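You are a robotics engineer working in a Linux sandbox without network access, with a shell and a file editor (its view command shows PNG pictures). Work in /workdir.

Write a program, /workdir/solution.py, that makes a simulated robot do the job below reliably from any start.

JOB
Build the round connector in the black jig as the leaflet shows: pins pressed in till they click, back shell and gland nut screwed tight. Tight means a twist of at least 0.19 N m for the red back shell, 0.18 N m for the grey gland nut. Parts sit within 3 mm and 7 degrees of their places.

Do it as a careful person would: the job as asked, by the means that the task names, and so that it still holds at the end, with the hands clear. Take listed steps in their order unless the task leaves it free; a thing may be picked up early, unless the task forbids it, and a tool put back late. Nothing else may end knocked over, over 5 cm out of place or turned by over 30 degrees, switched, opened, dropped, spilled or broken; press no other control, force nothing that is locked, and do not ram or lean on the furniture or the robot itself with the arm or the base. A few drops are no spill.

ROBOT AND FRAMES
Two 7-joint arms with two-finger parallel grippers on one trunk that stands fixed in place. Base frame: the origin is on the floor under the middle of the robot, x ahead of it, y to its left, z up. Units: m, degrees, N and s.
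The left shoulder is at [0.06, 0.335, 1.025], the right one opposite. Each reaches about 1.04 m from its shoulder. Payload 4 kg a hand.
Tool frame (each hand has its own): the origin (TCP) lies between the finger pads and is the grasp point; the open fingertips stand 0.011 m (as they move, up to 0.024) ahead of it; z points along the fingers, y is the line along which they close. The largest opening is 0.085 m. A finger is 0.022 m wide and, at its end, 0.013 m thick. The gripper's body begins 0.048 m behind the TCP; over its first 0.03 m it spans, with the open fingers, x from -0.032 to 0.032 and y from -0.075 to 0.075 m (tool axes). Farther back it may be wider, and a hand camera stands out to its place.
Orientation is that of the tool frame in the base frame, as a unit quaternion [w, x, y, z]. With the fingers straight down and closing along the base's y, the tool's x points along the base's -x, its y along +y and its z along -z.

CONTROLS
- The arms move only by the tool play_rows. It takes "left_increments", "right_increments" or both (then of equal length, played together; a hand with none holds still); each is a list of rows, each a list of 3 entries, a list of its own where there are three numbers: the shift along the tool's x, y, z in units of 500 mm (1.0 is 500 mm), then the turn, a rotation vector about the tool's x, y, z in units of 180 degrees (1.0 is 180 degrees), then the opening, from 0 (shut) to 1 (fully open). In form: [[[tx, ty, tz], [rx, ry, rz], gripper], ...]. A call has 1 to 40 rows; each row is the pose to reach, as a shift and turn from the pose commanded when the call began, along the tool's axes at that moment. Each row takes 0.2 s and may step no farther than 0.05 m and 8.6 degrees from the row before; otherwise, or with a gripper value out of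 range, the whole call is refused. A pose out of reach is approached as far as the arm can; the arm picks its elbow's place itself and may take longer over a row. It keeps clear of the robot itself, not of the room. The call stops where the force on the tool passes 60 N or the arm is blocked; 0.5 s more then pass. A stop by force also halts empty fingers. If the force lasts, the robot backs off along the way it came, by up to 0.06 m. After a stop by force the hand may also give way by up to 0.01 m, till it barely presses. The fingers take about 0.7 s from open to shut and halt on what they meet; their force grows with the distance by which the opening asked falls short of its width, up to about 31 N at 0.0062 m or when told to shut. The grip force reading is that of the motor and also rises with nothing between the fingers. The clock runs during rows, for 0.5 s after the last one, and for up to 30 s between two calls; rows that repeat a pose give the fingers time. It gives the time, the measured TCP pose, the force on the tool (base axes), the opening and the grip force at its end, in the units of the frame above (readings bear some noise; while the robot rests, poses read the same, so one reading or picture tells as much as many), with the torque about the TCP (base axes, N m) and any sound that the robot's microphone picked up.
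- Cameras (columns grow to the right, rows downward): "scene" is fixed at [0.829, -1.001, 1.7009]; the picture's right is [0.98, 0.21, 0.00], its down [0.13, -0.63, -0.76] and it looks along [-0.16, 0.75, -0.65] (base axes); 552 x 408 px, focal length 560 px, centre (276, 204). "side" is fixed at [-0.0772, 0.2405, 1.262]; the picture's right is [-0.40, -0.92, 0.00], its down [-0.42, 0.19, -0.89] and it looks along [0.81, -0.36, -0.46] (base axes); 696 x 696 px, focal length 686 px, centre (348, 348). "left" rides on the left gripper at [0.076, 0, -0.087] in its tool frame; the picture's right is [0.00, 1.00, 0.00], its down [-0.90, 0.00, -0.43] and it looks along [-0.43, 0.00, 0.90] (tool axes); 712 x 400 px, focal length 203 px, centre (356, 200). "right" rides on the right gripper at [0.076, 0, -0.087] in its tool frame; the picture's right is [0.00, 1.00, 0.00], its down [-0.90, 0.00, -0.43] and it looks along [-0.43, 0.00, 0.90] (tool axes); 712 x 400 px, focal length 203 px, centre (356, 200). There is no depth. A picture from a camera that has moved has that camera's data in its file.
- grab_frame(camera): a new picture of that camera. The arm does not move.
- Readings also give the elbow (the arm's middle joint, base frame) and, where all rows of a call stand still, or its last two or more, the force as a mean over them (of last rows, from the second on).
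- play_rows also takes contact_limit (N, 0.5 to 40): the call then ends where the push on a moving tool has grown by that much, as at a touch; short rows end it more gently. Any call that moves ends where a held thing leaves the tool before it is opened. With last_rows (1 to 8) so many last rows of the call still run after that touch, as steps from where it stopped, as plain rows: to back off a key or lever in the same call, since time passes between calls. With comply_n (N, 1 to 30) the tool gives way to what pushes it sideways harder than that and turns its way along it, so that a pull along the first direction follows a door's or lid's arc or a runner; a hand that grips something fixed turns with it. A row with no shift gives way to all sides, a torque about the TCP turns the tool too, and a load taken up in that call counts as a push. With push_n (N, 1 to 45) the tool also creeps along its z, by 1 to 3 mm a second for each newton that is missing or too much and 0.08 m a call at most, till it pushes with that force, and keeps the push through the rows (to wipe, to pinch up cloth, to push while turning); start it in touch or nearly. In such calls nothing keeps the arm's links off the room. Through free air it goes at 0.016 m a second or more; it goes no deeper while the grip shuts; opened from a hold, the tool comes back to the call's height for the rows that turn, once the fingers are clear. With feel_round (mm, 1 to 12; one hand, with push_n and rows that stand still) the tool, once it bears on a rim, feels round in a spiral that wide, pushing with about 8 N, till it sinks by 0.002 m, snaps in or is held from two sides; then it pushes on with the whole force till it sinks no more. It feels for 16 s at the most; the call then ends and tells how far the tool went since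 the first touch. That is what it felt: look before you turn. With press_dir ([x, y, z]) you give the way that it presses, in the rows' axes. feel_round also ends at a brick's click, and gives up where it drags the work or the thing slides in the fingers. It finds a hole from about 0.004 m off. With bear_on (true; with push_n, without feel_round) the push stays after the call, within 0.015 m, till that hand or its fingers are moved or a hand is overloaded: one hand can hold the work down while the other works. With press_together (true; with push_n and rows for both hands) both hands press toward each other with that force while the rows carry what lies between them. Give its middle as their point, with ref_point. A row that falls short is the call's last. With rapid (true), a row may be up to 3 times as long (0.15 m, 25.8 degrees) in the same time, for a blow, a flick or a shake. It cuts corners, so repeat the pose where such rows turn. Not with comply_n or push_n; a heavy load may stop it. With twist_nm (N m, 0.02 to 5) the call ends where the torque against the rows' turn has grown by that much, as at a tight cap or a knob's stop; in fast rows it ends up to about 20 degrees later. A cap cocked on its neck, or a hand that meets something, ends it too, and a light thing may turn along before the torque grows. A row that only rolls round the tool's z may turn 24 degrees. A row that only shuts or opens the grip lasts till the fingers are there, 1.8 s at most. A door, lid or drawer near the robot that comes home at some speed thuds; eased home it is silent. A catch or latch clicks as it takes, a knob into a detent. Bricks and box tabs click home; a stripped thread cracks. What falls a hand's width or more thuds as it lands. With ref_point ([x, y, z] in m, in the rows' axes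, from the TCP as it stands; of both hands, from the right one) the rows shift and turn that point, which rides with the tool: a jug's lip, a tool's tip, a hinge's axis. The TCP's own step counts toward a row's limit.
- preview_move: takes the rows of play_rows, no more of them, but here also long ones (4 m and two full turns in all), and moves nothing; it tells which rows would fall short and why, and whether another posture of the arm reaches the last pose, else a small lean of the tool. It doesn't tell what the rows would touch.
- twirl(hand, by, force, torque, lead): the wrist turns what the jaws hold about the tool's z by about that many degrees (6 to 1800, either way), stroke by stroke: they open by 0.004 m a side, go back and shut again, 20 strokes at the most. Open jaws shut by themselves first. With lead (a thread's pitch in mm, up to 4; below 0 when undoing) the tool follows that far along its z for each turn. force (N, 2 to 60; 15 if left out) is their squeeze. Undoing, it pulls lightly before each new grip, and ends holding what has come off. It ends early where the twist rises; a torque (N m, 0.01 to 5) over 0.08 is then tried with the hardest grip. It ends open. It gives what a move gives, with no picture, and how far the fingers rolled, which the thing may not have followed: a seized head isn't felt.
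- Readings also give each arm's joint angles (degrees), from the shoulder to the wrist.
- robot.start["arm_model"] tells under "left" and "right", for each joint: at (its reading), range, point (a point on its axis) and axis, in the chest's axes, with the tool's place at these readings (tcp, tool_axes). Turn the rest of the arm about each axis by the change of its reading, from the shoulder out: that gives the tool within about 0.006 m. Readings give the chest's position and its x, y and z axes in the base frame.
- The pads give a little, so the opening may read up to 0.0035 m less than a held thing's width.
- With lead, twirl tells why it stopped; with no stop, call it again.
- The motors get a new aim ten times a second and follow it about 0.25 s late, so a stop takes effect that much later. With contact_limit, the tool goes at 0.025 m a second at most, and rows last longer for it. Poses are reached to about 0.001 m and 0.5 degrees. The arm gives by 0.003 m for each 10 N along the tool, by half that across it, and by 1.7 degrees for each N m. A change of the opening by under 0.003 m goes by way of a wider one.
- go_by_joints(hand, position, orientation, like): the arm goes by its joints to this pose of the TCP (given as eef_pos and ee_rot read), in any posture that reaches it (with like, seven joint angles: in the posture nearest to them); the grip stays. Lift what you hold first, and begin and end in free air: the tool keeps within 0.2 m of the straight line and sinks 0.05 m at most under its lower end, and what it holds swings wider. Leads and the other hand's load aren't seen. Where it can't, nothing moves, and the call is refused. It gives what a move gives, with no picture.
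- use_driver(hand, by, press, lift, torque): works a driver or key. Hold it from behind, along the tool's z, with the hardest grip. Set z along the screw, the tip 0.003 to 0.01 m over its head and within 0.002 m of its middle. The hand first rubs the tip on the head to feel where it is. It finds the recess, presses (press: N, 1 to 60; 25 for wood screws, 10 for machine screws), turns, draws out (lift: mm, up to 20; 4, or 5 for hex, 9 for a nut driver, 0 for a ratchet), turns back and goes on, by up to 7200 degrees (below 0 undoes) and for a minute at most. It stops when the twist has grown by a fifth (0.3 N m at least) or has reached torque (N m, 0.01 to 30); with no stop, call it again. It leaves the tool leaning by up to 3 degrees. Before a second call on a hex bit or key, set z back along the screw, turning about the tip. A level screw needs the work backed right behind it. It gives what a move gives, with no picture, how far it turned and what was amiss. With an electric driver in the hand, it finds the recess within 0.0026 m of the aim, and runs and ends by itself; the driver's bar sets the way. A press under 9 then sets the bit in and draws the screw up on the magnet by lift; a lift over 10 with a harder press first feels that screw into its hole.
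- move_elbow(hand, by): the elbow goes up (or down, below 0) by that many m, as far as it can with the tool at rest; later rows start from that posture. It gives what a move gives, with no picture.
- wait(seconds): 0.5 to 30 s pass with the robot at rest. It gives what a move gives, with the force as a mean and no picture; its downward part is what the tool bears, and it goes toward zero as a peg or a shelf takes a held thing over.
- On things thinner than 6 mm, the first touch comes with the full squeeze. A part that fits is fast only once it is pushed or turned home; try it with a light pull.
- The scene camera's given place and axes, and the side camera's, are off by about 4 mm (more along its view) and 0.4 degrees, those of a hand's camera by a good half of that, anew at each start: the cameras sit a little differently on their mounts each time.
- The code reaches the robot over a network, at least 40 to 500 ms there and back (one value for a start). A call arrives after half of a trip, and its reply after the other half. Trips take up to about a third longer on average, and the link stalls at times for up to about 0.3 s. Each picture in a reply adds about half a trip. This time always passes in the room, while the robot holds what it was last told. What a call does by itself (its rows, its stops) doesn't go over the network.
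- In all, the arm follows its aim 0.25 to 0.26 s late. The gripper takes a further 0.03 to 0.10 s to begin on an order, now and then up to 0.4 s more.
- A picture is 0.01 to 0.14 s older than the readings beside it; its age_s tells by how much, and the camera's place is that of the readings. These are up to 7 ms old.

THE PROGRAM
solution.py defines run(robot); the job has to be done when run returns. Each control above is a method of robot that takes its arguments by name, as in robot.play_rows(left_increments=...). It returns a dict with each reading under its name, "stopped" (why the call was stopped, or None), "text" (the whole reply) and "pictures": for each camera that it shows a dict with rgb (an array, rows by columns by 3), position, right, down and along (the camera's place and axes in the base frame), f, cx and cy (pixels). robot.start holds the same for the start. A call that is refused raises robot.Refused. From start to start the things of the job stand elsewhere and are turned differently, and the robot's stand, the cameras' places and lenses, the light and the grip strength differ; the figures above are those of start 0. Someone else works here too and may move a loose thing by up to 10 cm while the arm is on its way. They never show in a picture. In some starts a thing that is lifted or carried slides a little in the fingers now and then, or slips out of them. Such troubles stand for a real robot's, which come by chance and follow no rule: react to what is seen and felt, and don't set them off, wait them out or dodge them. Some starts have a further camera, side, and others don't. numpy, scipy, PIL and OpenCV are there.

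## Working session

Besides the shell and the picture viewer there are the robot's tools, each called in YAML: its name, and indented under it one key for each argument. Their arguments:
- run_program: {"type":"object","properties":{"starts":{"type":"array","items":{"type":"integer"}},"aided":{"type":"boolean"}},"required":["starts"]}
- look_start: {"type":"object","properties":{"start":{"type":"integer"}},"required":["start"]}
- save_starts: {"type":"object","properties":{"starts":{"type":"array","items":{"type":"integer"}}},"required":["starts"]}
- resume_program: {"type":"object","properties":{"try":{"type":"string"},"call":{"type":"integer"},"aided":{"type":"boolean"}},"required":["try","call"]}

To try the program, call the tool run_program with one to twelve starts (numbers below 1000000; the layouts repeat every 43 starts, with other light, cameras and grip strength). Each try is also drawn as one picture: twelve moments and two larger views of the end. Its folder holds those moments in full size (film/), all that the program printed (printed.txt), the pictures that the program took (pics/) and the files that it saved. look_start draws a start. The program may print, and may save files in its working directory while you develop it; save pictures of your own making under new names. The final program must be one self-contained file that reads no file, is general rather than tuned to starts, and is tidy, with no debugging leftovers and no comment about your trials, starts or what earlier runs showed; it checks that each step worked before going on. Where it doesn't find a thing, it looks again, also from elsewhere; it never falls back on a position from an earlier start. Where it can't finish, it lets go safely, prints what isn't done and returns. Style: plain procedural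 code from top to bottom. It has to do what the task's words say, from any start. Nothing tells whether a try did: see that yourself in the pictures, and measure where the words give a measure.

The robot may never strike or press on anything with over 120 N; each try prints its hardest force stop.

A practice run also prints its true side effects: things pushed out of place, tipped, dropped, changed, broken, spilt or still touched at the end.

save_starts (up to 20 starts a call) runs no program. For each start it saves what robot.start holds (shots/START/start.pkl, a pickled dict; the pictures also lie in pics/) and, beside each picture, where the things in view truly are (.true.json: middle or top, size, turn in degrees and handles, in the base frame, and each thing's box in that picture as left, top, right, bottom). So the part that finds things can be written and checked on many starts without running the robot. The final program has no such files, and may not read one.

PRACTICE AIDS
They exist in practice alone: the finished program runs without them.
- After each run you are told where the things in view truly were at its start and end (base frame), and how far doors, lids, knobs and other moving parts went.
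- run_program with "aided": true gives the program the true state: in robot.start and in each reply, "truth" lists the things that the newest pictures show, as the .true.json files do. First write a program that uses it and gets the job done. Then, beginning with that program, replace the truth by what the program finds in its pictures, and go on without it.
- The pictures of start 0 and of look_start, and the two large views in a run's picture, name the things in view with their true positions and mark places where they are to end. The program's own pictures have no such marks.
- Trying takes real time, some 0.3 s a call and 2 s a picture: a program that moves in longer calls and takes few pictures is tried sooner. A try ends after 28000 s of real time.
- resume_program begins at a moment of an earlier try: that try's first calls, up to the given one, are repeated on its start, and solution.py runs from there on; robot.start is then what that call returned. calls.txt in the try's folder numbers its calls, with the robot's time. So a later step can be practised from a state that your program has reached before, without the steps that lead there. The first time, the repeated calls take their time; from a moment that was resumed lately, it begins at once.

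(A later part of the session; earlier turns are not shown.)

```bash
cd /workdir && ls && wc -l src/*.py && cat src/a_head.py src/b_parts.py src/c_see.py
```

```text
build.py
cal0.py
data.py
dev_hooks.py
dims.py
exp.py
exp1.py
lib0.py
meas.py
off.py
pics
rect.py
runs
sheet.py
shots
show.sh
solution.py
src
start0
t.py
tmp
   99 src/a_head.py
  103 src/b_parts.py
  201 src/c_see.py
  155 src/d_fit.py
  232 src/e_move.py
  103 src/f_find.py
  239 src/g_hand.py
  122 src/h_job.py
 1254 total
"""Build the round connector in the black jig, in the order of the leaflet.

Every part is found in the pictures, measured closely with a hand camera, picked up,
measured again in the hand, set into its place by feel and checked before the next one.
Units are m, degrees and N. A pose is a 4 x 4 matrix; a part's frame has its origin in the
middle of its foot and z up.
"""
import cv2
import numpy as np
from scipy.ndimage import gaussian_filter1d
from scipy.optimize import least_squares
from scipy.spatial.transform import Rotation

HANDS = ("left", "right")
UP = np.array([0.0, 0.0, 1.0])
S = {}  # what the program knows of the robot and the bench


class Trouble(Exception):
    """A step did not work."""


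# ---------------------------------------------------------------- poses

def frame(p=(0, 0, 0), R=None):
    T = np.eye(4)
    T[:3, 3] = p
    if R is not None:
        T[:3, :3] = R
    return T


def turn(axis, angle):
    return Rotation.from_euler(axis, angle, degrees=True).as_matrix()


def upright(p, yaw):
    return frame(p, turn("z", yaw))


def tool_pose(p, yaw, lean=0.0):
    """Fingers down, turned by yaw; lean swings the camera's side of the hand upward."""
    return frame(p, turn("z", yaw) @ np.diag([-1.0, 1.0, -1.0]) @ turn("y", lean))


def shifted(T, d):
    return frame(T[:3, 3] + np.asarray(d, float), T[:3, :3])


def nudged(T, v):
    """T after a shift v[:3] and a turn v[3:] (radians), both in its own axes."""
    return T @ frame(v[:3], Rotation.from_rotvec(v[3:6]).as_matrix())


def carry(T, X):
    return X @ T[:3, :3].T + T[:3, 3]


def heading(T):
    """Yaw of a part or of the tool, read from its y axis."""
    return np.degrees(np.arctan2(-T[0, 1], T[1, 1]))


def slant(T):
    return np.degrees(np.arccos(min(1.0, abs(T[2, 2]))))


def wrap(angle, period=360.0):
    return (angle + period / 2) % period - period / 2


def along(angle):
    return np.array([np.cos(np.radians(angle)), np.sin(np.radians(angle)), 0.0])


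def bearing(d):
    return np.degrees(np.arctan2(d[1], d[0]))


def apart(A, B):
    """Level distance between two poses."""
    return float(np.linalg.norm(A[:2, 3] - B[:2, 3]))


# ---------------------------------------------------------------- the hand

CAMERA_AXES = np.array([[0.0, -0.9027, -0.4303], [1.0, 0.0, 0.0], [0.0, -0.4303, 0.9027]])
CAMERA = frame((0.0757, 0.0, -0.087), Rotation.from_matrix(CAMERA_AXES).as_matrix())
FULL_OPENING = 0.085


def fingertip(width):
    """How far the fingertips stand ahead of the TCP at this opening."""
    return np.sqrt(0.0575 ** 2 - (width / 2 - 0.0055) ** 2) - 0.0331


def box_corners(xs, ys, zs):
    return np.array([(x, y, z) for x in xs for y in ys for z in zs])


# ---------------------------------------------------------------- the parts

# Colour steps, seen going from outside an edge to inside it; ANY takes a step of any kind.
LIGHT, RED, WARM, GREEN, ANY = np.array([(.3, .5, .2), (1, 0, 0), (.7, 0, -.7), (-.7, .7, 0), (0, 0, 0)])
HOLES = [0.0145 * along(90 + 72 * k) for k in range(5)]  # the first takes the earth pin


def edge(points, tangents, step):
    return np.column_stack([points, tangents, np.tile(step, (len(points), 1))])


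def arc(r, z, step, centre=(0, 0), start=0, end=360, n=32):
    angles = start + (np.arange(n) + 0.5) / n * (end - start)
    points = [(centre[0], centre[1], z) + r * along(a) for a in angles]
    return edge(points, [along(a + 90) for a in angles], step)


def line(p, q, step, n=14):
    p, d = np.array(p, float), np.subtract(q, p)
    return edge(p + np.outer((np.arange(n) + 0.5) / n, d), np.tile(d / np.linalg.norm(d), (n, 1)), step)


def polygon(corners, z, step, gap, spacing=0.004):
    """The sides of a level polygon, leaving a gap at each corner."""
    corners = np.array([(x, y, z) for x, y in corners])
    sides = []
    for p, q in zip(corners, np.roll(corners, -1, axis=0)):
        length = np.linalg.norm(q - p)
        trim = (q - p) * gap / length
        sides.append(line(p + trim, q - trim, step, max(6, int(length / spacing))))
    return np.vstack(sides)


def belt(r, z, slope, step, phase):
    """Points round a thing at this height, with the normals of its surface."""
    outward = np.array([along(a) for a in phase + np.arange(0, 360, 6)])
    return edge(r * outward + z * UP, np.cos(slope) * outward + np.sin(slope) * UP, step)


def wall(r, bottom, top, step, n=10):
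    return [belt(r, z, 0, step, 0) for z in np.linspace(bottom + 0.002, top - 0.002, n)]


def dome(r, z, across, up, step):
    """A rounded edge that runs from radius r at height z that far in and up."""
    return [belt(r - across * (1 - np.cos(a)), z + up * np.sin(a), np.arctan2(across * np.sin(a), up * np.cos(a)), step, 3 * k)
            for k, a in enumerate(np.linspace(0.1, 1.2, 9))]


# The sharp edges that a hand camera sees on each kind of thing.
EDGES = {
    "jig": [polygon([(.046, -.046), (.046, .046), (-.046, .046), (-.046, -.046)], .030, -LIGHT, .007),
            arc(.0045, .031, WARM, (-.035, -.035))],
    "shell": [polygon([(.0298, -.0298), (.0298, .0298), (-.0298, .0298), (-.0298, -.018), (-.018, -.0298)],
                      .026, ANY, .002),
              arc(.002, .026, WARM, (-.0214, -.0214), n=20), arc(.023, .0378, -LIGHT, start=-55, end=235, n=20),
              arc(.025, .0378, ANY, n=20)]
             + [arc(.002, .026, -LIGHT, (x * .0242, y * .0242), n=16) for x, y in ((1, 1), (1, -1), (-1, 1))],
    "insert": [arc(.0226, .026, RED, start=-55, end=235), line((-.01, -.019, .026), (.01, -.019, .026), RED, 8),
               arc(.00715, .026, GREEN, HOLES[0], n=20), arc(.00415, .0255, -RED, HOLES[0], n=14)]
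              + [arc(.0033, .0255, -RED, hole, n=14) for hole in HOLES[1:]],
    "earth": [arc(.0052, .0655, ANY, n=16), arc(.0022, .066, ANY, n=12), arc(.0054, .046, GREEN, n=20)],
    "brass": [arc(.0044, .063, RED, n=16), arc(.0023, .063, -RED, n=12), arc(.0047, .043, ANY, n=20)],
    "spacer": [arc(.0225, .012, LIGHT)] + [arc(.0062, .012, -LIGHT, hole, n=16) for hole in HOLES],
    "back": [arc(.0296, .050, WARM), arc(.0114, .0753, -RED), arc(.015, .0753, RED)],
    "seal": [arc(.0109, .022, ANY), arc(.0062, .022, -LIGHT, n=20), arc(.0109, .0008, -LIGHT)],
    "ring": [arc(.0149, .0115, WARM), arc(.0112, .0115, -WARM), arc(.0149, 0, WARM)],
    "nut": [arc(.0081, .0262, ANY), arc(.0207, 0, ANY)],
}
EDGES = {kind: np.vstack(edges) for kind, edges in EDGES.items()}

# The round sides, whose outline depends on where the camera is.
SIDES = {
    "earth": wall(.0037, .002, .046, WARM) + wall(.0054, .046, .066, GREEN),
    "brass": wall(.003, .002, .043, WARM) + wall(.0047, .043, .063, WARM),
    "back": wall(.0292, 0, .050, WARM),
    "seal": wall(.011, 0, .022, -LIGHT),
    "nut": wall(.0207, 0, .017, ANY, 6) + dome(.0207, .017, .0095, .0113, ANY),
}
SIDES = {kind: np.vstack(sides) for kind, sides in SIDES.items()}

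# Each kind as a stack of cylinders: radius, bottom and top.
BODIES = {
    "jig": [(.046, 0, .030)],
    "shell": [(.025, 0, .0378), (.030, .020, .026)],
    "insert": [(.019, 0, .0255)],
    "earth": [(.0037, 0, .046), (.0052, .046, .0655)],
    "brass": [(.003, 0, .043), (.0046, .043, .063)],
    "slab": [(.2, 0, .049)],  # the rack, as it hides its pins
    "spacer": [(.0225, 0, .012)],
    "back": [(.029, 0, .050), (.015, .050, .0753)],
    "seal": [(.0108, 0, .022)],
    "ring": [(.0149, 0, .0115)],
    "nut": [(.0205, 0, .018), (.014, .018, .026)],
}

# The turn after which a thing looks the same again; round things are left out.
PERIOD = {"jig": 360, "shell": 360, "insert": 360, "spacer": 72}


def kind_of(name):
    return name.split()[0]
# ---------------------------------------------------------------- pictures

def make_view(camera, picture, reading):
    """A picture with its camera's pose; for a hand camera also the tool's pose and opening."""
    axes = np.array([picture["right"], picture["down"], picture["along"]], float).T
    pose = frame(picture["position"], Rotation.from_matrix(axes).as_matrix())
    view = {"camera": camera, "rgb": np.asarray(picture["rgb"], np.float32)[..., :3], "pose": pose,
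            "f": picture["f"], "centre": np.array([picture["cx"], picture["cy"]]) - 0.5}
    view["clear"] = np.ones(view["rgb"].shape[:2], np.float32)
    if camera in HANDS:
        seen = (pose @ np.linalg.inv(CAMERA))[:3, 3] - np.array(reading[camera + "_eef_pos"])
        S["offsets"][camera].append(seen)
        view["pose"] = shifted(pose, -np.median(S["offsets"][camera], axis=0))
        view["tool"] = view["pose"] @ np.linalg.inv(CAMERA)
        mask_hand(view, reading[camera + "_width"])
    return view


def camera_pose(view, mount=None):
    if view["camera"] not in HANDS:
        return view["pose"]
    return nudged(view["pose"], S["mount"][view["camera"]] if mount is None else mount)


def project(view, X, mount=None):
    """Pixels of base points; those behind the camera land far outside."""
    T = camera_pose(view, mount)
    q = (X - T[:3, 3]) @ T[:3, :3]
    return q[..., :2] / np.maximum(q[..., 2:], 1e-4) * view["f"] + view["centre"]


def sample(image, uv):
    uv = np.clip(uv, -9, 2000).astype(np.float32)
    flat = uv.reshape(-1, 1, 2) if uv.ndim != 3 else uv
    out = cv2.remap(image, flat[..., 0], flat[..., 1], cv2.INTER_LINEAR)
    return out.reshape(uv.shape[:-1] + image.shape[2:])


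def mask_hand(view, width):
    """Blank the pixels that show the hand itself."""
    tip, y = fingertip(width), width / 2
    for side in (1, -1):
        for box in (((-0.012, 0.012), (y, y + 0.017), (tip - 0.040, tip + 0.001)),
                    ((-0.020, 0.020), (y, y + 0.036), (tip - 0.058, tip - 0.034)),
                    ((-0.022, 0.022), (0.0, 0.080), (-0.080, -0.046)),
                    ((-0.018, 0.018), (y + 0.02, 0.080), (-0.080, tip - 0.036))):
            corners = box_corners(*box) * (1, side, 1)
            uv = np.round(project(view, carry(view["tool"], corners))).astype(np.int32)
            cv2.fillConvexPoly(view["clear"], cv2.convexHull(uv), 0.0)


# ---------------------------------------------------------------- finding things by colour

def ramp(x, low, high):
    return np.clip((x - low) / (high - low), 0, 1)


def colour_maps(view):
    """How well each pixel fits each colour, judged against the blue of the bench."""
    if "maps" not in view:
        log = np.log(view["rgb"] + 4)
        blue = (log[..., 2] - log[..., 0] > 0.3) & (log[..., 2] - log[..., 1] > 0.08) & (log[..., 2] > 4.3)
        if blue.mean() < 0.005:
            view["clear"] = view["clear"] * 0
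            blue[:] = True
        log = log - np.median(log[blue], axis=0)
        g, a, b = log[..., 1], log[..., 0] - log[..., 1], log[..., 2] - log[..., 1]
        view["maps"] = {
            "bench": ramp(a - b, 0.2, 0.1) * ramp(g, -0.9, -0.6),
            "black": ramp(g, -0.5, -0.8) * ramp(np.abs(a - 0.15), 0.45, 0.3) * ramp(b, -0.6, -0.4),
            "orange": ramp(a, 0.5, 0.7) * ramp(b, -0.35, -0.5),
            "red": ramp(a, 0.5, 0.75) * ramp(b, -0.45, -0.3),
            "yellow": ramp(b, -0.35, -0.6) * ramp(a, 0.05, 0.2) * ramp(a, 0.7, 0.55),
            "green": ramp(a, -0.1, -0.35) * ramp(b, -0.3, -0.5),
            "white": ramp(g, 0.1, 0.25) * ramp(a - b, 0.26, 0.36) * ramp(a - b, 0.75, 0.6),
            "paper": ramp(g, -0.2, 0.05) * ramp(a - b, 0.3, 0.4) * ramp(a - b, 0.75, 0.6),
            "grey": ramp(a - b, 0.12, 0.22) * ramp(a - b, 0.6, 0.45) * ramp(g, -0.8, -0.55),
            "dark": ramp(g, -0.15, -0.5),
        }
    return view["maps"]


def floor_plan(centre, half, cell):
    xs = np.arange(centre[0] - half[0], centre[0] + half[0], cell)
    ys = np.arange(centre[1] - half[1], centre[1] + half[1], cell)
    x, y = np.meshgrid(xs, ys)
    return {"points": np.dstack([x, y, 0 * x]), "cell": cell, "layers": {}}


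def layer(plan, views, colour, z, best=False):
    """A colour's map over the level plane at z: the views' mean, or the most that any shows."""
    key = (colour, z, best)
    if key not in plan["layers"]:
        X = plan["points"] + z * UP
        total, weights, most = 0.0, 0.0, 0.0
        for view in views:
            maps = colour_maps(view)
            uv = project(view, X)
            ray = camera_pose(view)[:3, 3] - X
            clear = sample(view["clear"], uv)
            weight = clear * np.minimum(view["f"] * np.maximum(ray[..., 2], 0) / (ray ** 2).sum(-1), 700)
            value = sample(maps[colour], uv)
            total, weights, most = total + weight * value, weights + weight, np.maximum(most, clear * value)
        plan["layers"][key] = (most if best else total / (weights + 10)).astype(np.float32)
    return plan["layers"][key]


def band(r0, r1):
    r, a = np.meshgrid(np.linspace(r0, r1, 8), np.radians(np.arange(0, 360, 5)))
    return np.column_stack([(r * np.cos(a)).ravel(), (r * np.sin(a)).ravel()])


def strip(xs, ys):
    return np.array([(x, y) for x in xs for y in ys])


# Each entry: colour, height, whether one view is enough, where on the thing, weight.
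LOOKS = {
    "jig": [("black", 0.028, False, band(0.010, 0.042), 0.8), ("bench", 0.028, True, band(0.070, 0.076), 0.2)],
    "back": [("red", 0.040, False, band(0.005, 0.027), 0.8), ("bench", 0.040, True, band(0.035, 0.040), 0.2)],
    "insert": [("orange", 0.022, False, band(0.003, 0.020), 0.8), ("bench", 0.022, True, band(0.027, 0.032), 0.2)],
    "spacer": [("white", 0.012, False, band(0.0, 0.007), 0.5), ("white", 0.012, False, band(0.008, 0.021), 0.4),
               ("bench", 0.012, True, band(0.027, 0.032), 0.6), ("white", 0.012, False, band(0.027, 0.034), -0.5),
               ("bench", 0.010, False, band(0.0, 0.020), -0.3)],
    "ring": [("yellow", 0.009, False, band(0.011, 0.015), 1.0), ("bench", 0.010, True, band(0.020, 0.025), 0.3),
             ("yellow", 0.009, False, band(0.020, 0.026), -0.5)],
    "shell": [("grey", 0.026, False, band(0.024, 0.030), 0.7), ("dark", 0.026, False, band(0.0, 0.016), 0.4),
              ("bench", 0.026, True, band(0.045, 0.049), 0.3), ("grey", 0.026, False, band(0.044, 0.052), -0.4),
              ("bench", 0.026, False, band(0.022, 0.029), -0.4)],
    "nut": [("grey", 0.022, False, band(0.010, 0.018), 0.5), ("dark", 0.026, False, band(0.0, 0.005), 0.3),
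            ("bench", 0.022, True, band(0.025, 0.030), 0.4), ("grey", 0.022, False, band(0.026, 0.032), -0.4),
            ("bench", 0.018, False, band(0.0, 0.017), -0.4)],
    "seal": [("black", 0.014, False, band(0.0, 0.009), 0.7), ("bench", 0.014, True, band(0.016, 0.021), 0.4),
             ("black", 0.014, False, band(0.020, 0.028), -0.7)],
    "earth": [("green", 0.062, False, band(0.0, 0.005), 1.0), ("green", 0.062, False, band(0.011, 0.018), -1.0)],
    "brass": [("yellow", 0.062, False, band(0.0, 0.005), 1.0), ("yellow", 0.062, False, band(0.011, 0.018), -1.0)],
    "rack": [("bench", 0.040, False, strip(np.linspace(-0.08, 0.08, 40), (-0.015, 0, 0.015)), -0.5),
             ("yellow", 0.060, False, strip((-0.068, -0.034, 0.034, 0.068), (-0.002, 0, 0.002)), 1.0)],
    "leaflet": [("paper", 0.010, False, strip(np.linspace(-0.2, 0.2, 50), (-0.089,)), 0.3),
                ("paper", 0.090, False, strip(np.linspace(-0.2, 0.2, 50), (-0.043,)), 0.2),
                ("paper", 0.170, False, strip(np.linspace(-0.2, 0.2, 50), (0.003,)), 0.2),
                ("bench", 0.0, True, strip(np.linspace(-0.2, 0.2, 50), (-0.105, -0.112)), 0.3),
                ("bench", 0.010, True, strip(np.linspace(-0.2, 0.2, 50), (-0.089,)), -0.3),
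                ("bench", 0.010, True, strip((-0.225, -0.217, 0.217, 0.225), (-0.089,)), 0.15),
                ("bench", 0.010, True, strip((-0.203, -0.195, 0.195, 0.203), (-0.089,)), -0.15)],
}


def score_map(plan, views, kind, yaw=0.0):
    score = 0.0
    for colour, height, best, where, weight in LOOKS[kind]:
        cells = np.round(where @ turn("z", yaw)[:2, :2].T / plan["cell"]).astype(int)
        n = np.abs(cells).max()
        kernel = np.zeros((2 * n + 1, 2 * n + 1), np.float32)
        np.add.at(kernel, (cells[:, 1] + n, cells[:, 0] + n), weight / len(cells))
        image = layer(plan, views, colour, S["bench"] + height, best)
        score = score + cv2.filter2D(image, -1, kernel, borderType=cv2.BORDER_CONSTANT)
    return score


def best_spot(plan, views, kind, allowed, yaws=(0.0,)):
    """The pose on the bench that looks most like this kind of thing, and its score."""
    best = (None, -np.inf)
    for yaw in yaws:
        score = np.where(allowed, score_map(plan, views, kind, yaw), -9)
        cell = np.unravel_index(score.argmax(), score.shape)
        if score[cell] > best[1]:
            best = (upright(plan["points"][cell] + S["bench"] * UP, yaw), float(score[cell]))
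    return best


def bench_height(views):
    """The level at which the views agree best on where the blue top is."""
    plan = floor_plan((0.65, -0.1), (0.55, 0.7), 0.006)
    heights, errors = np.arange(0.60, 0.90, 0.005), []
    for z in heights:
        uvs = [project(view, plan["points"] + z * UP) for view in views]
        blue = np.array([sample(colour_maps(v)["bench"], uv) for v, uv in zip(views, uvs)])
        clear = np.array([sample(v["clear"], uv) for v, uv in zip(views, uvs)])
        mean = (blue * clear).sum(0) / (clear.sum(0) + 1e-6)
        errors.append((clear * (blue - mean) ** 2).sum() / (clear * blue).sum())
    return float(heights[np.argmin(errors)])


def bench_outline(views):
    """Corners of the blue top."""
    plan = floor_plan((0.65, -0.1), (0.7, 0.9), 0.005)
    blue = (layer(plan, views, "bench", S["bench"]) > 0.45).astype(np.uint8)
    count, labels, stats, _ = cv2.connectedComponentsWithStats(cv2.morphologyEx(blue, cv2.MORPH_OPEN, np.ones((5, 5))))
    if count < 2:
        raise Trouble("the bench is not in sight")
    top = plan["points"][labels == 1 + stats[1:, cv2.CC_STAT_AREA].argmax()][:, :2]
    (x, y), size, yaw = cv2.minAreaRect(top.astype(np.float32))
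    return upright((x, y, S["bench"]), yaw), np.array(size) / 2


def inside_bench(X):
    """How far these points lie inside the bench's edge."""
    pose, half = S["outline"]
    return (half - np.abs(carry(np.linalg.inv(pose), X)[..., :2])).min(-1)
```

```bash
cd /workdir && cat src/d_fit.py src/e_move.py
```

```text
# ---------------------------------------------------------------- measuring things by their edges

def hidden_by(kind, pose, eye, X):
    """Which of these base points that thing hides from the eye."""
    inverse = np.linalg.inv(pose)
    p, e = carry(inverse, X), carry(inverse, eye)
    d = e - p
    rise = np.where(np.abs(d[:, 2]) < 1e-6, 1e-6, d[:, 2])
    nearest = -(p[:, :2] * d[:, :2]).sum(1) / ((d[:, :2] ** 2).sum(1) + 1e-12)
    hidden = np.zeros(len(X), bool)
    for r, bottom, top in BODIES[kind]:
        first, last = np.clip(np.sort([(bottom + 2e-4 - p[:, 2]) / rise, (top - 2e-4 - p[:, 2]) / rise], axis=0), 0, 1)
        closest = p + np.clip(nearest, first, last)[:, None] * d
        hidden |= (last > first) & (np.hypot(closest[:, 0], closest[:, 1]) < r - 1e-4)
    return hidden


def contour(surface, eye):
    """Edge points where the line of sight grazes a round surface."""
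    ray = eye - surface[:, :3]
    ray /= np.linalg.norm(ray, axis=1, keepdims=True)
    grazed = np.abs((ray * surface[:, 3:6]).sum(1)) < 0.04
    return np.column_stack([surface[:, :3], np.cross(ray, surface[:, 3:6]), surface[:, 6:]])[grazed]


def outline(kind, pose, view, covers=()):
    """The edges of a thing at this pose that the view shows, in the thing's frame."""
    eye = camera_pose(view)[:3, 3]
    rows = EDGES[kind]
    if kind in SIDES:
        rows = np.vstack([rows, contour(SIDES[kind], carry(np.linalg.inv(pose), eye))])
    X = carry(pose, rows[:, :3])
    shown = ~hidden_by(kind, pose, eye, X)
    for other, where in covers:
        shown &= ~hidden_by(other, where, eye, X)
    uv = project(view, X)
    for offset in ((2, 2), (2, -2), (-2, 2), (-2, -2)):
        shown &= sample(view["clear"], uv + offset) > 0.99
    return rows[shown]


def normals(view, pose, rows):
    """Pixels of edge points, and the directions in which the edges' insides lie."""
    uv = project(view, carry(pose, rows[:, :3]))
    t = project(view, carry(pose, rows[:, :3] + 1e-4 * rows[:, 3:6])) - uv
    return uv, t[:, ::-1] * (1, -1) / (np.linalg.norm(t, axis=1, keepdims=True) + 1e-12)


def step_strength(slope, rows):
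    """How well colour slopes (..., points, 3) fit the steps that these edge points expect."""
    steps = rows[:, 6:9]
    return np.where(steps.any(1), (slope * steps).sum(-1), 0.6 * np.linalg.norm(slope, axis=-1))


def trace(view, pose, rows, reach):
    """Seek each edge across its line: where it is found, its direction, its weight and its offset."""
    uv, n = normals(view, pose, rows)
    s = np.arange(-reach - 2, reach + 2.01, 0.25)
    sideways = n[:, ::-1] * (0.8, -0.8)
    profile = sum(sample(view["rgb"], uv + k * sideways + s[:, None, None] * n) for k in (-1, 0, 1)) / 3
    g = step_strength(4 * gaussian_filter1d(profile, 2.4, axis=0, order=1), rows)
    peak = (g[1:-1] > g[2:]) & (g[1:-1] >= g[:-2]) & (np.abs(s[1:-1, None]) <= reach)
    score = np.where(peak, g[1:-1] * np.exp(-0.5 * (s[1:-1, None] / reach) ** 2), 0)
    k, i = score.argmax(0) + 1, np.arange(len(rows))
    before, top, after = g[k - 1, i], g[k, i], g[k + 1, i]
    found = score.max(0) > 2
    offset = found * (s[k] + 0.125 * (before - after) / np.minimum(before - 2 * top + after, -1e-6))
    return uv + n * offset[:, None], n, found * np.minimum(1, top / 8), offset


def match(kind, pose, views, covers=()):
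    """The share of a thing's edges that lie where this pose puts them."""
    good, count = 0.0, 0
    for view in views:
        rows = outline(kind, pose, view, covers)
        if len(rows):
            _, _, weight, offset = trace(view, pose, rows, 2.0)
            good += (weight * np.exp(-0.5 * (offset / 0.7) ** 2)).sum()
        count += max(len(rows), 0.3 * len(EDGES[kind]))
    return good / count


def fit(kind, guess, views, spread, pivot=None, covers=(), start=None, mount=False, reaches=(4, 3, 2, 1.5, 1.5)):
    """The pose near guess whose edges fit the views best, and how well they fit.

    spread tells how far it may shift (m) and turn (degrees) in the axes of pivot.
    With mount, the place of the views' camera on its hand is fitted too.
    """
    pivot = guess if pivot is None else pivot
    inside = np.linalg.inv(pivot) @ guess
    hand = views[0]["camera"]
    scale = np.r_[spread[:3], np.radians(spread[3:]), [0.003] * 3, np.radians([0.4] * 3)]
    count = 12 if mount else 6
    v = np.zeros(12)
    if start is not None:
        offset = np.linalg.inv(pivot) @ start @ np.linalg.inv(inside)
        v[:6] = np.r_[offset[:3, 3], Rotation.from_matrix(offset[:3, :3]).as_rotvec()] / scale[:6]

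    def place(v):
        return nudged(pivot, v[:6] * scale[:6]) @ inside

    def misses(v, seen):
        pose, seat = place(v), v[6:] * scale[6:] if mount else None
        return np.concatenate([((project(view, carry(pose, X), seat) - uv) * n).sum(1) for view, X, uv, n, _ in seen])

    for reach in reaches:
        shown = [(view, outline(kind, place(v), view, covers)) for view in views]
        seen = [(view, rows[:, :3]) + trace(view, place(v), rows, reach)[:3] for view, rows in shown if len(rows)]
        if not seen:
            return guess, 0.0
        weight = np.concatenate([entry[4] for entry in seen])
        for repeat in range(4):
            miss = misses(v, seen)
            J = np.column_stack([(misses(v + 0.01 * e, seen) - miss) / 0.01 for e in np.eye(12)[:count]])
            w = weight / (1 + (miss / max(0.4, reach / (2 + repeat))) ** 2)
            v[:count] -= np.linalg.solve(J.T @ (J * w[:, None]) + np.eye(count), J.T @ (w * miss) + v[:count])
        if mount:
            S["mount"][hand] = v[6:] * scale[6:]
    return place(v), match(kind, place(v), views, covers)


def scan(kind, poses, shifts, view, covers=()):
    """For each pose the shift at which the picture's slopes fit its edges best, best first."""
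    if "slopes" not in view:
        view["slopes"] = [cv2.Sobel(cv2.GaussianBlur(view["rgb"], (0, 0), 1.0), -1, 1 - k, k) / 8 for k in (0, 1)]
    found = []
    for pose in poses:
        rows = outline(kind, pose, view, covers)
        if len(rows):
            n = normals(view, pose, rows)[1]
            uv = project(view, carry(pose, rows[:, :3]) + shifts[:, None])
            slope = sample(view["slopes"][0], uv) * n[:, :1] + sample(view["slopes"][1], uv) * n[:, 1:]
            score = np.tanh(step_strength(slope, rows) / 10).mean(1)
            found.append((score.max(), shifted(pose, shifts[score.argmax()])))
    return [pose for _, pose in sorted(found, key=lambda entry: -entry[0])]


STANDING = (0.01, 0.01, 1e-5, 0.01, 0.01, 10)
PERCHED = (0.005, 0.005, 0.005, 3, 3, 10)


def measure(kind, guess, views, span=0.006, any_yaw=False, spread=STANDING, covers=()):
    """The pose of an upright thing that stands within span of guess, and how well it fits."""
    steps = np.arange(-span, span + 1e-6, 0.001)
    yaws = np.arange(0, PERIOD.get(kind, 1), 4) if any_yaw else [0]
    starts = []
    for pose in scan(kind, [guess @ upright((0, 0, 0), yaw) for yaw in yaws], box_corners(steps, steps, [0]),
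                     views[-1], covers):
        if len(starts) < 5 and all(abs(wrap(heading(pose) - heading(other))) > 30 for other in starts):
            starts.append(pose)
    if kind not in PERIOD:
        spread = spread[:5] + (0.01,)
    fits = [fit(kind, pose, views, spread, covers=covers) for pose in starts]
    return max(fits, key=lambda entry: entry[1], default=(guess, 0.0))

# ---------------------------------------------------------------- the robot's controls

def ask(control, **arguments):
    reply = getattr(S["robot"], control)(**arguments)
    if "left_eef_pos" in reply:
        S["now"] = reply
    S["heard"] += str(reply.get("heard", ""))
    return reply


def tool(hand):
    w, x, y, z = S["now"][hand + "_ee_rot"]
    return frame(S["now"][hand + "_eef_pos"], Rotation.from_quat([x, y, z, w]).as_matrix())


def snap(camera):
    return make_view(camera, ask("grab_frame", camera=camera)["pictures"][camera], S["now"])


def offset(A, B):
    """The shift (m) and the turn (degrees) that lead from A to B, in A's axes."""
    D = np.linalg.inv(A) @ B
    return D[:3, 3], Rotation.from_matrix(D[:3, :3]).as_rotvec(degrees=True)


def between(A, B, stride):
    shift, rotation = offset(A, B)
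    n = int(max(np.linalg.norm(shift) / stride, np.linalg.norm(rotation) / 8.4)) + 1
    return [nudged(A, np.r_[shift, np.radians(rotation)] * k / n) for k in range(1, n + 1)]


def glide(hand, poses, stride=0.048, rest=0, **options):
    """Lead the tool straight from pose to pose. Returns why it stopped, or None."""
    while poses:
        here = tool(hand)
        poses = [T for A, B in zip([here] + poses, poses) for T in between(A, B, stride)]
        moves = [offset(here, T) for T in poses]
        n = 1
        while n < min(len(moves), 40 - rest) and np.linalg.norm(moves[n][1] - moves[n - 1][1]) < 8.5:
            n += 1
        poses = poses[n:]
        rows = [[(shift / 0.5).tolist(), (rotation / 180).tolist(), S["opening"][hand] / FULL_OPENING]
                for shift, rotation in moves[:n]]
        rows += rows[-1:] * (0 if poses else rest)
        stopped = ask("play_rows", **{hand + "_increments": rows}, **options)["stopped"]
        if stopped:
            return stopped
    return None


def stay(hand, count, **options):
    row = [[0, 0, 0], [0, 0, 0], S["opening"][hand] / FULL_OPENING]
    return ask("play_rows", **{hand + "_increments": [row] * count}, **options)


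def set_opening(hand, width):
    """Open or shut the fingers; returns the opening that they reach."""
    S["opening"][hand] = float(np.clip(width, 0, FULL_OPENING))
    return stay(hand, 2)[hand + "_width"]


def settle(hand, T, within=0.0004, point=(0, 0, 0)):
    """Correct the tool's pose until this point of it is where T puts it."""
    for _ in range(4):
        here = tool(hand)
        miss = np.linalg.norm(carry(here, np.array(point)) - carry(T, np.array(point)))
        if miss < within and np.linalg.norm(offset(here, T)[1]) < 1000 * within:
            break
        glide(hand, [T], stride=0.02, rest=1)


# ---------------------------------------------------------------- reach and room

WRIST = 0.3095  # from the TCP back to the middle of the wrist
NEAREST, FARTHEST = 0.262, 0.730  # of the wrist from the shoulder
SIDE = {"left": 1, "right": -1}
BLOCKS = {"jig": [(.046, .046, .031), (.068, .010, .006)], "shell": [(.030, .030, .026)], "rack": [(.085, .022, .050)]}


def shoulder(hand):
    return np.array(S["now"]["chest position"]) + (0.06, 0.335 * SIDE[hand], 0)


def arm_line(hand, T):
    return T[:3, 3] - WRIST * T[:3, 2] - shoulder(hand)


def wrist_roll(hand, T):
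    """About how far the wrist's last joint is from the middle of its range."""
    return wrap(heading(T) - bearing(arm_line(hand, T)) - 168 * SIDE[hand])


def strain(hand, T):
    """0 for an easy pose, more near the arm's limits, infinite beyond them."""
    length, roll = np.linalg.norm(arm_line(hand, T)), abs(wrist_roll(hand, T))
    if not NEAREST < length < FARTHEST or roll > 150:
        return np.inf
    return ramp(length, 0.69, FARTHEST) ** 2 + ramp(length, 0.33, NEAREST) ** 2 + ramp(roll, 100, 150) ** 2


def within_reach(hand, T):
    """T moved level toward or away from the shoulder as far as the arm needs."""
    d = arm_line(hand, T)
    length = np.clip(np.linalg.norm(d), NEAREST, FARTHEST)
    return shifted(T, along(bearing(d)) * (np.sqrt(max(length ** 2 - d[2] ** 2, 0)) - np.hypot(d[0], d[1])))


def hand_balls(hand, T, width):
    """Balls (x, y, z, radius) that fill the hand and the forearm."""
    tip, y = fingertip(width), width / 2
    balls = [(0, 0, -0.11, 0.042), (0.082, 0, -0.096, 0.021), (0.057, -0.015, -0.151, 0.03), (0.057, 0.04, -0.151, 0.03)]
    balls += [(0, 0, -z, 0.048) for z in (0.16, 0.21, 0.26, WRIST)]
    for s in (1, -1):
        balls += [(x, s * (y + 0.007), tip - z, 0.008) for x in (-0.004, 0.004) for z in (0.007, 0.018, 0.030)]
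        balls += [(0, s * (y + 0.017), tip - 0.052, 0.019), (0, s * 0.054, -0.075, 0.021), (0, s * 0.02, -0.068, 0.022)]
    balls = np.array(balls)
    balls[:, :3] = carry(T, balls[:, :3])
    d = arm_line(hand, T)
    forearm = [np.r_[shoulder(hand) + d * (1 - back / np.linalg.norm(d)), 0.05] for back in (0.08, 0.16)]
    return np.vstack([balls, forearm])


def part_balls(name, pose):
    """Balls that fill a part."""
    balls = []
    for r, bottom, top in BODIES[kind_of(name)]:
        r = 0.04 if name == "shell" and bottom else r
        size = min(r, (top - bottom) / 2, 0.008)
        for z in (bottom + size, top - size):
            balls += [np.r_[(r - size) * along(a) + z * UP, size + 0.001] for a in range(0, 360, 45)]
    balls = np.array(balls)
    balls[:, :3] = carry(pose, balls[:, :3])
    return balls


def gaps(X, skip=()):
    """How far these points are from the nearest thing on the bench."""
    found = [np.ones(X.shape[:-1])]
    for name, pose in S["things"].items():
        if name in skip:
            continue
        x, y, z = np.moveaxis(carry(np.linalg.inv(pose), X), -1, 0)
        if name == "leaflet":
            found += [np.max([np.abs(x) - 0.212, 0.5 * z - 0.866 * (y + 0.098), z - 0.266], axis=0), 0.16 - y]
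        outside = [(np.abs(x) - a, np.abs(y) - b, z - h) for a, b, h in BLOCKS.get(name, ())]
        outside += [(np.hypot(x, y) - r, bottom - z, z - top) for r, bottom, top in BODIES.get(kind_of(name), ())]
        found += [np.linalg.norm(np.maximum(d, 0), axis=0) + np.minimum(np.max(d, axis=0), 0) for d in outside]
    return np.min(found, axis=0)


def room(balls, skip=()):
    return float((gaps(balls[:, :3], skip) - balls[:, 3]).min())


def room_at(hand, T):
    """The least gap round the hand and what it holds, with the tool at T."""
    balls, skip = hand_balls(hand, T, max(S["opening"][hand], S["now"][hand + "_width"])), ()
    if S["held"]:
        balls, skip = np.vstack([balls, part_balls(S["held"]["name"], T @ S["held"]["pose"])]), (S["held"]["name"],)
    return min(room(balls, skip), (balls[:, 2] - balls[:, 3]).min() - S["bench"])


def crossing(hand, A, B, bow):
    """Poses from A, the tool's pose, to B; the wrist rolls by way of the middle of its range."""
    joint = -SIDE[hand] * S["now"][hand + "_joint angles"][6]
    turned = (wrist_roll(hand, B) - joint - wrap(wrist_roll(hand, A) - joint)
              + bearing(arm_line(hand, B)) - bearing(arm_line(hand, A)))
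    shift = B[:3, 3] - A[:3, 3]
    tilt = Rotation.from_matrix(A[:3, :3].T @ turn("z", -turned) @ B[:3, :3]).as_rotvec()
    n = int(max((np.linalg.norm(shift) + np.linalg.norm(bow)) / 0.044,
                np.hypot(turned, np.degrees(np.linalg.norm(tilt))) / 7.8)) + 1
    return [within_reach(hand, frame(A[:3, 3] + t * shift + np.sin(np.pi * t) * bow,
                                     turn("z", t * turned) @ A[:3, :3] @ Rotation.from_rotvec(t * tilt).as_matrix()))
            for t in np.linspace(0, 1, n + 1)]


def route(hand, goal):
    """A way up, across and down to goal that keeps clear of everything known."""
    here = tool(hand)
    far = apart(here, goal) > 0.03 or np.linalg.norm(offset(here, goal)[1]) > 20
    wanted = 0.02 if far else min(0.01, room_at(hand, here), room_at(hand, goal)) - 0.001
    forward = S["things"]["leaflet"][:3, :3] @ (0, -1, 0) if "leaflet" in S["things"] else np.zeros(3)
    best = (-np.inf, None)
    for rise in (0, 0.01, 0.02, 0.035, 0.05, 0.07, 0.09, 0.12, 0.16, 0.22):
        for bow in (0, 0.06):
            z = max(here[2, 3], goal[2, 3]) + rise
            ends = [shifted(T, min(z - T[2, 3], 0.1 + rise) * UP) for T in (here, goal)]
            way = crossing(hand, *ends, bow * forward)
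            gap = min(room_at(hand, T) for T in way)
            if gap >= wanted:
                return way + [goal]
            if gap > best[0] + 0.002:
                best = (gap, way + [goal])
    if best[0] < 0:
        raise Trouble("there is no free way for the hand")
    return best[1]


def travel(hand, goal, rest=2):
    """Go to goal through free air."""
    stopped = glide(hand, route(hand, goal), rest=rest)
    if not stopped and not close_to(tool(hand), goal, 0.006, 3):
        stopped = glide(hand, route(hand, goal), rest=rest)
    if stopped:
        raise Trouble("the arm was stopped on its way: " + stopped)
    if not close_to(tool(hand), goal, 0.008, 4):
        raise Trouble("the arm does not reach")


def close_to(A, B, distance, angle):
    shift, rotation = offset(A, B)
    return np.linalg.norm(shift) < distance and np.linalg.norm(rotation) < angle


def park(hand):
    """Take the hand up and aside."""
    at = shoulder(hand) + 0.33 * along(50 * SIDE[hand]) + 0.03 * UP
    if np.linalg.norm(tool(hand)[:3, 3] - at) > 0.03:
        roll = np.clip(wrist_roll(hand, tool(hand)), -120, 120)
        travel(hand, tool_pose(at, (50 + 168) * SIDE[hand] + roll), rest=0)


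def other(hand):
    return HANDS[hand == "left"]


def use(hand):
    """Make way for this hand."""
    if S["busy"] != hand:
        park(other(hand))
        S["busy"] = hand
```

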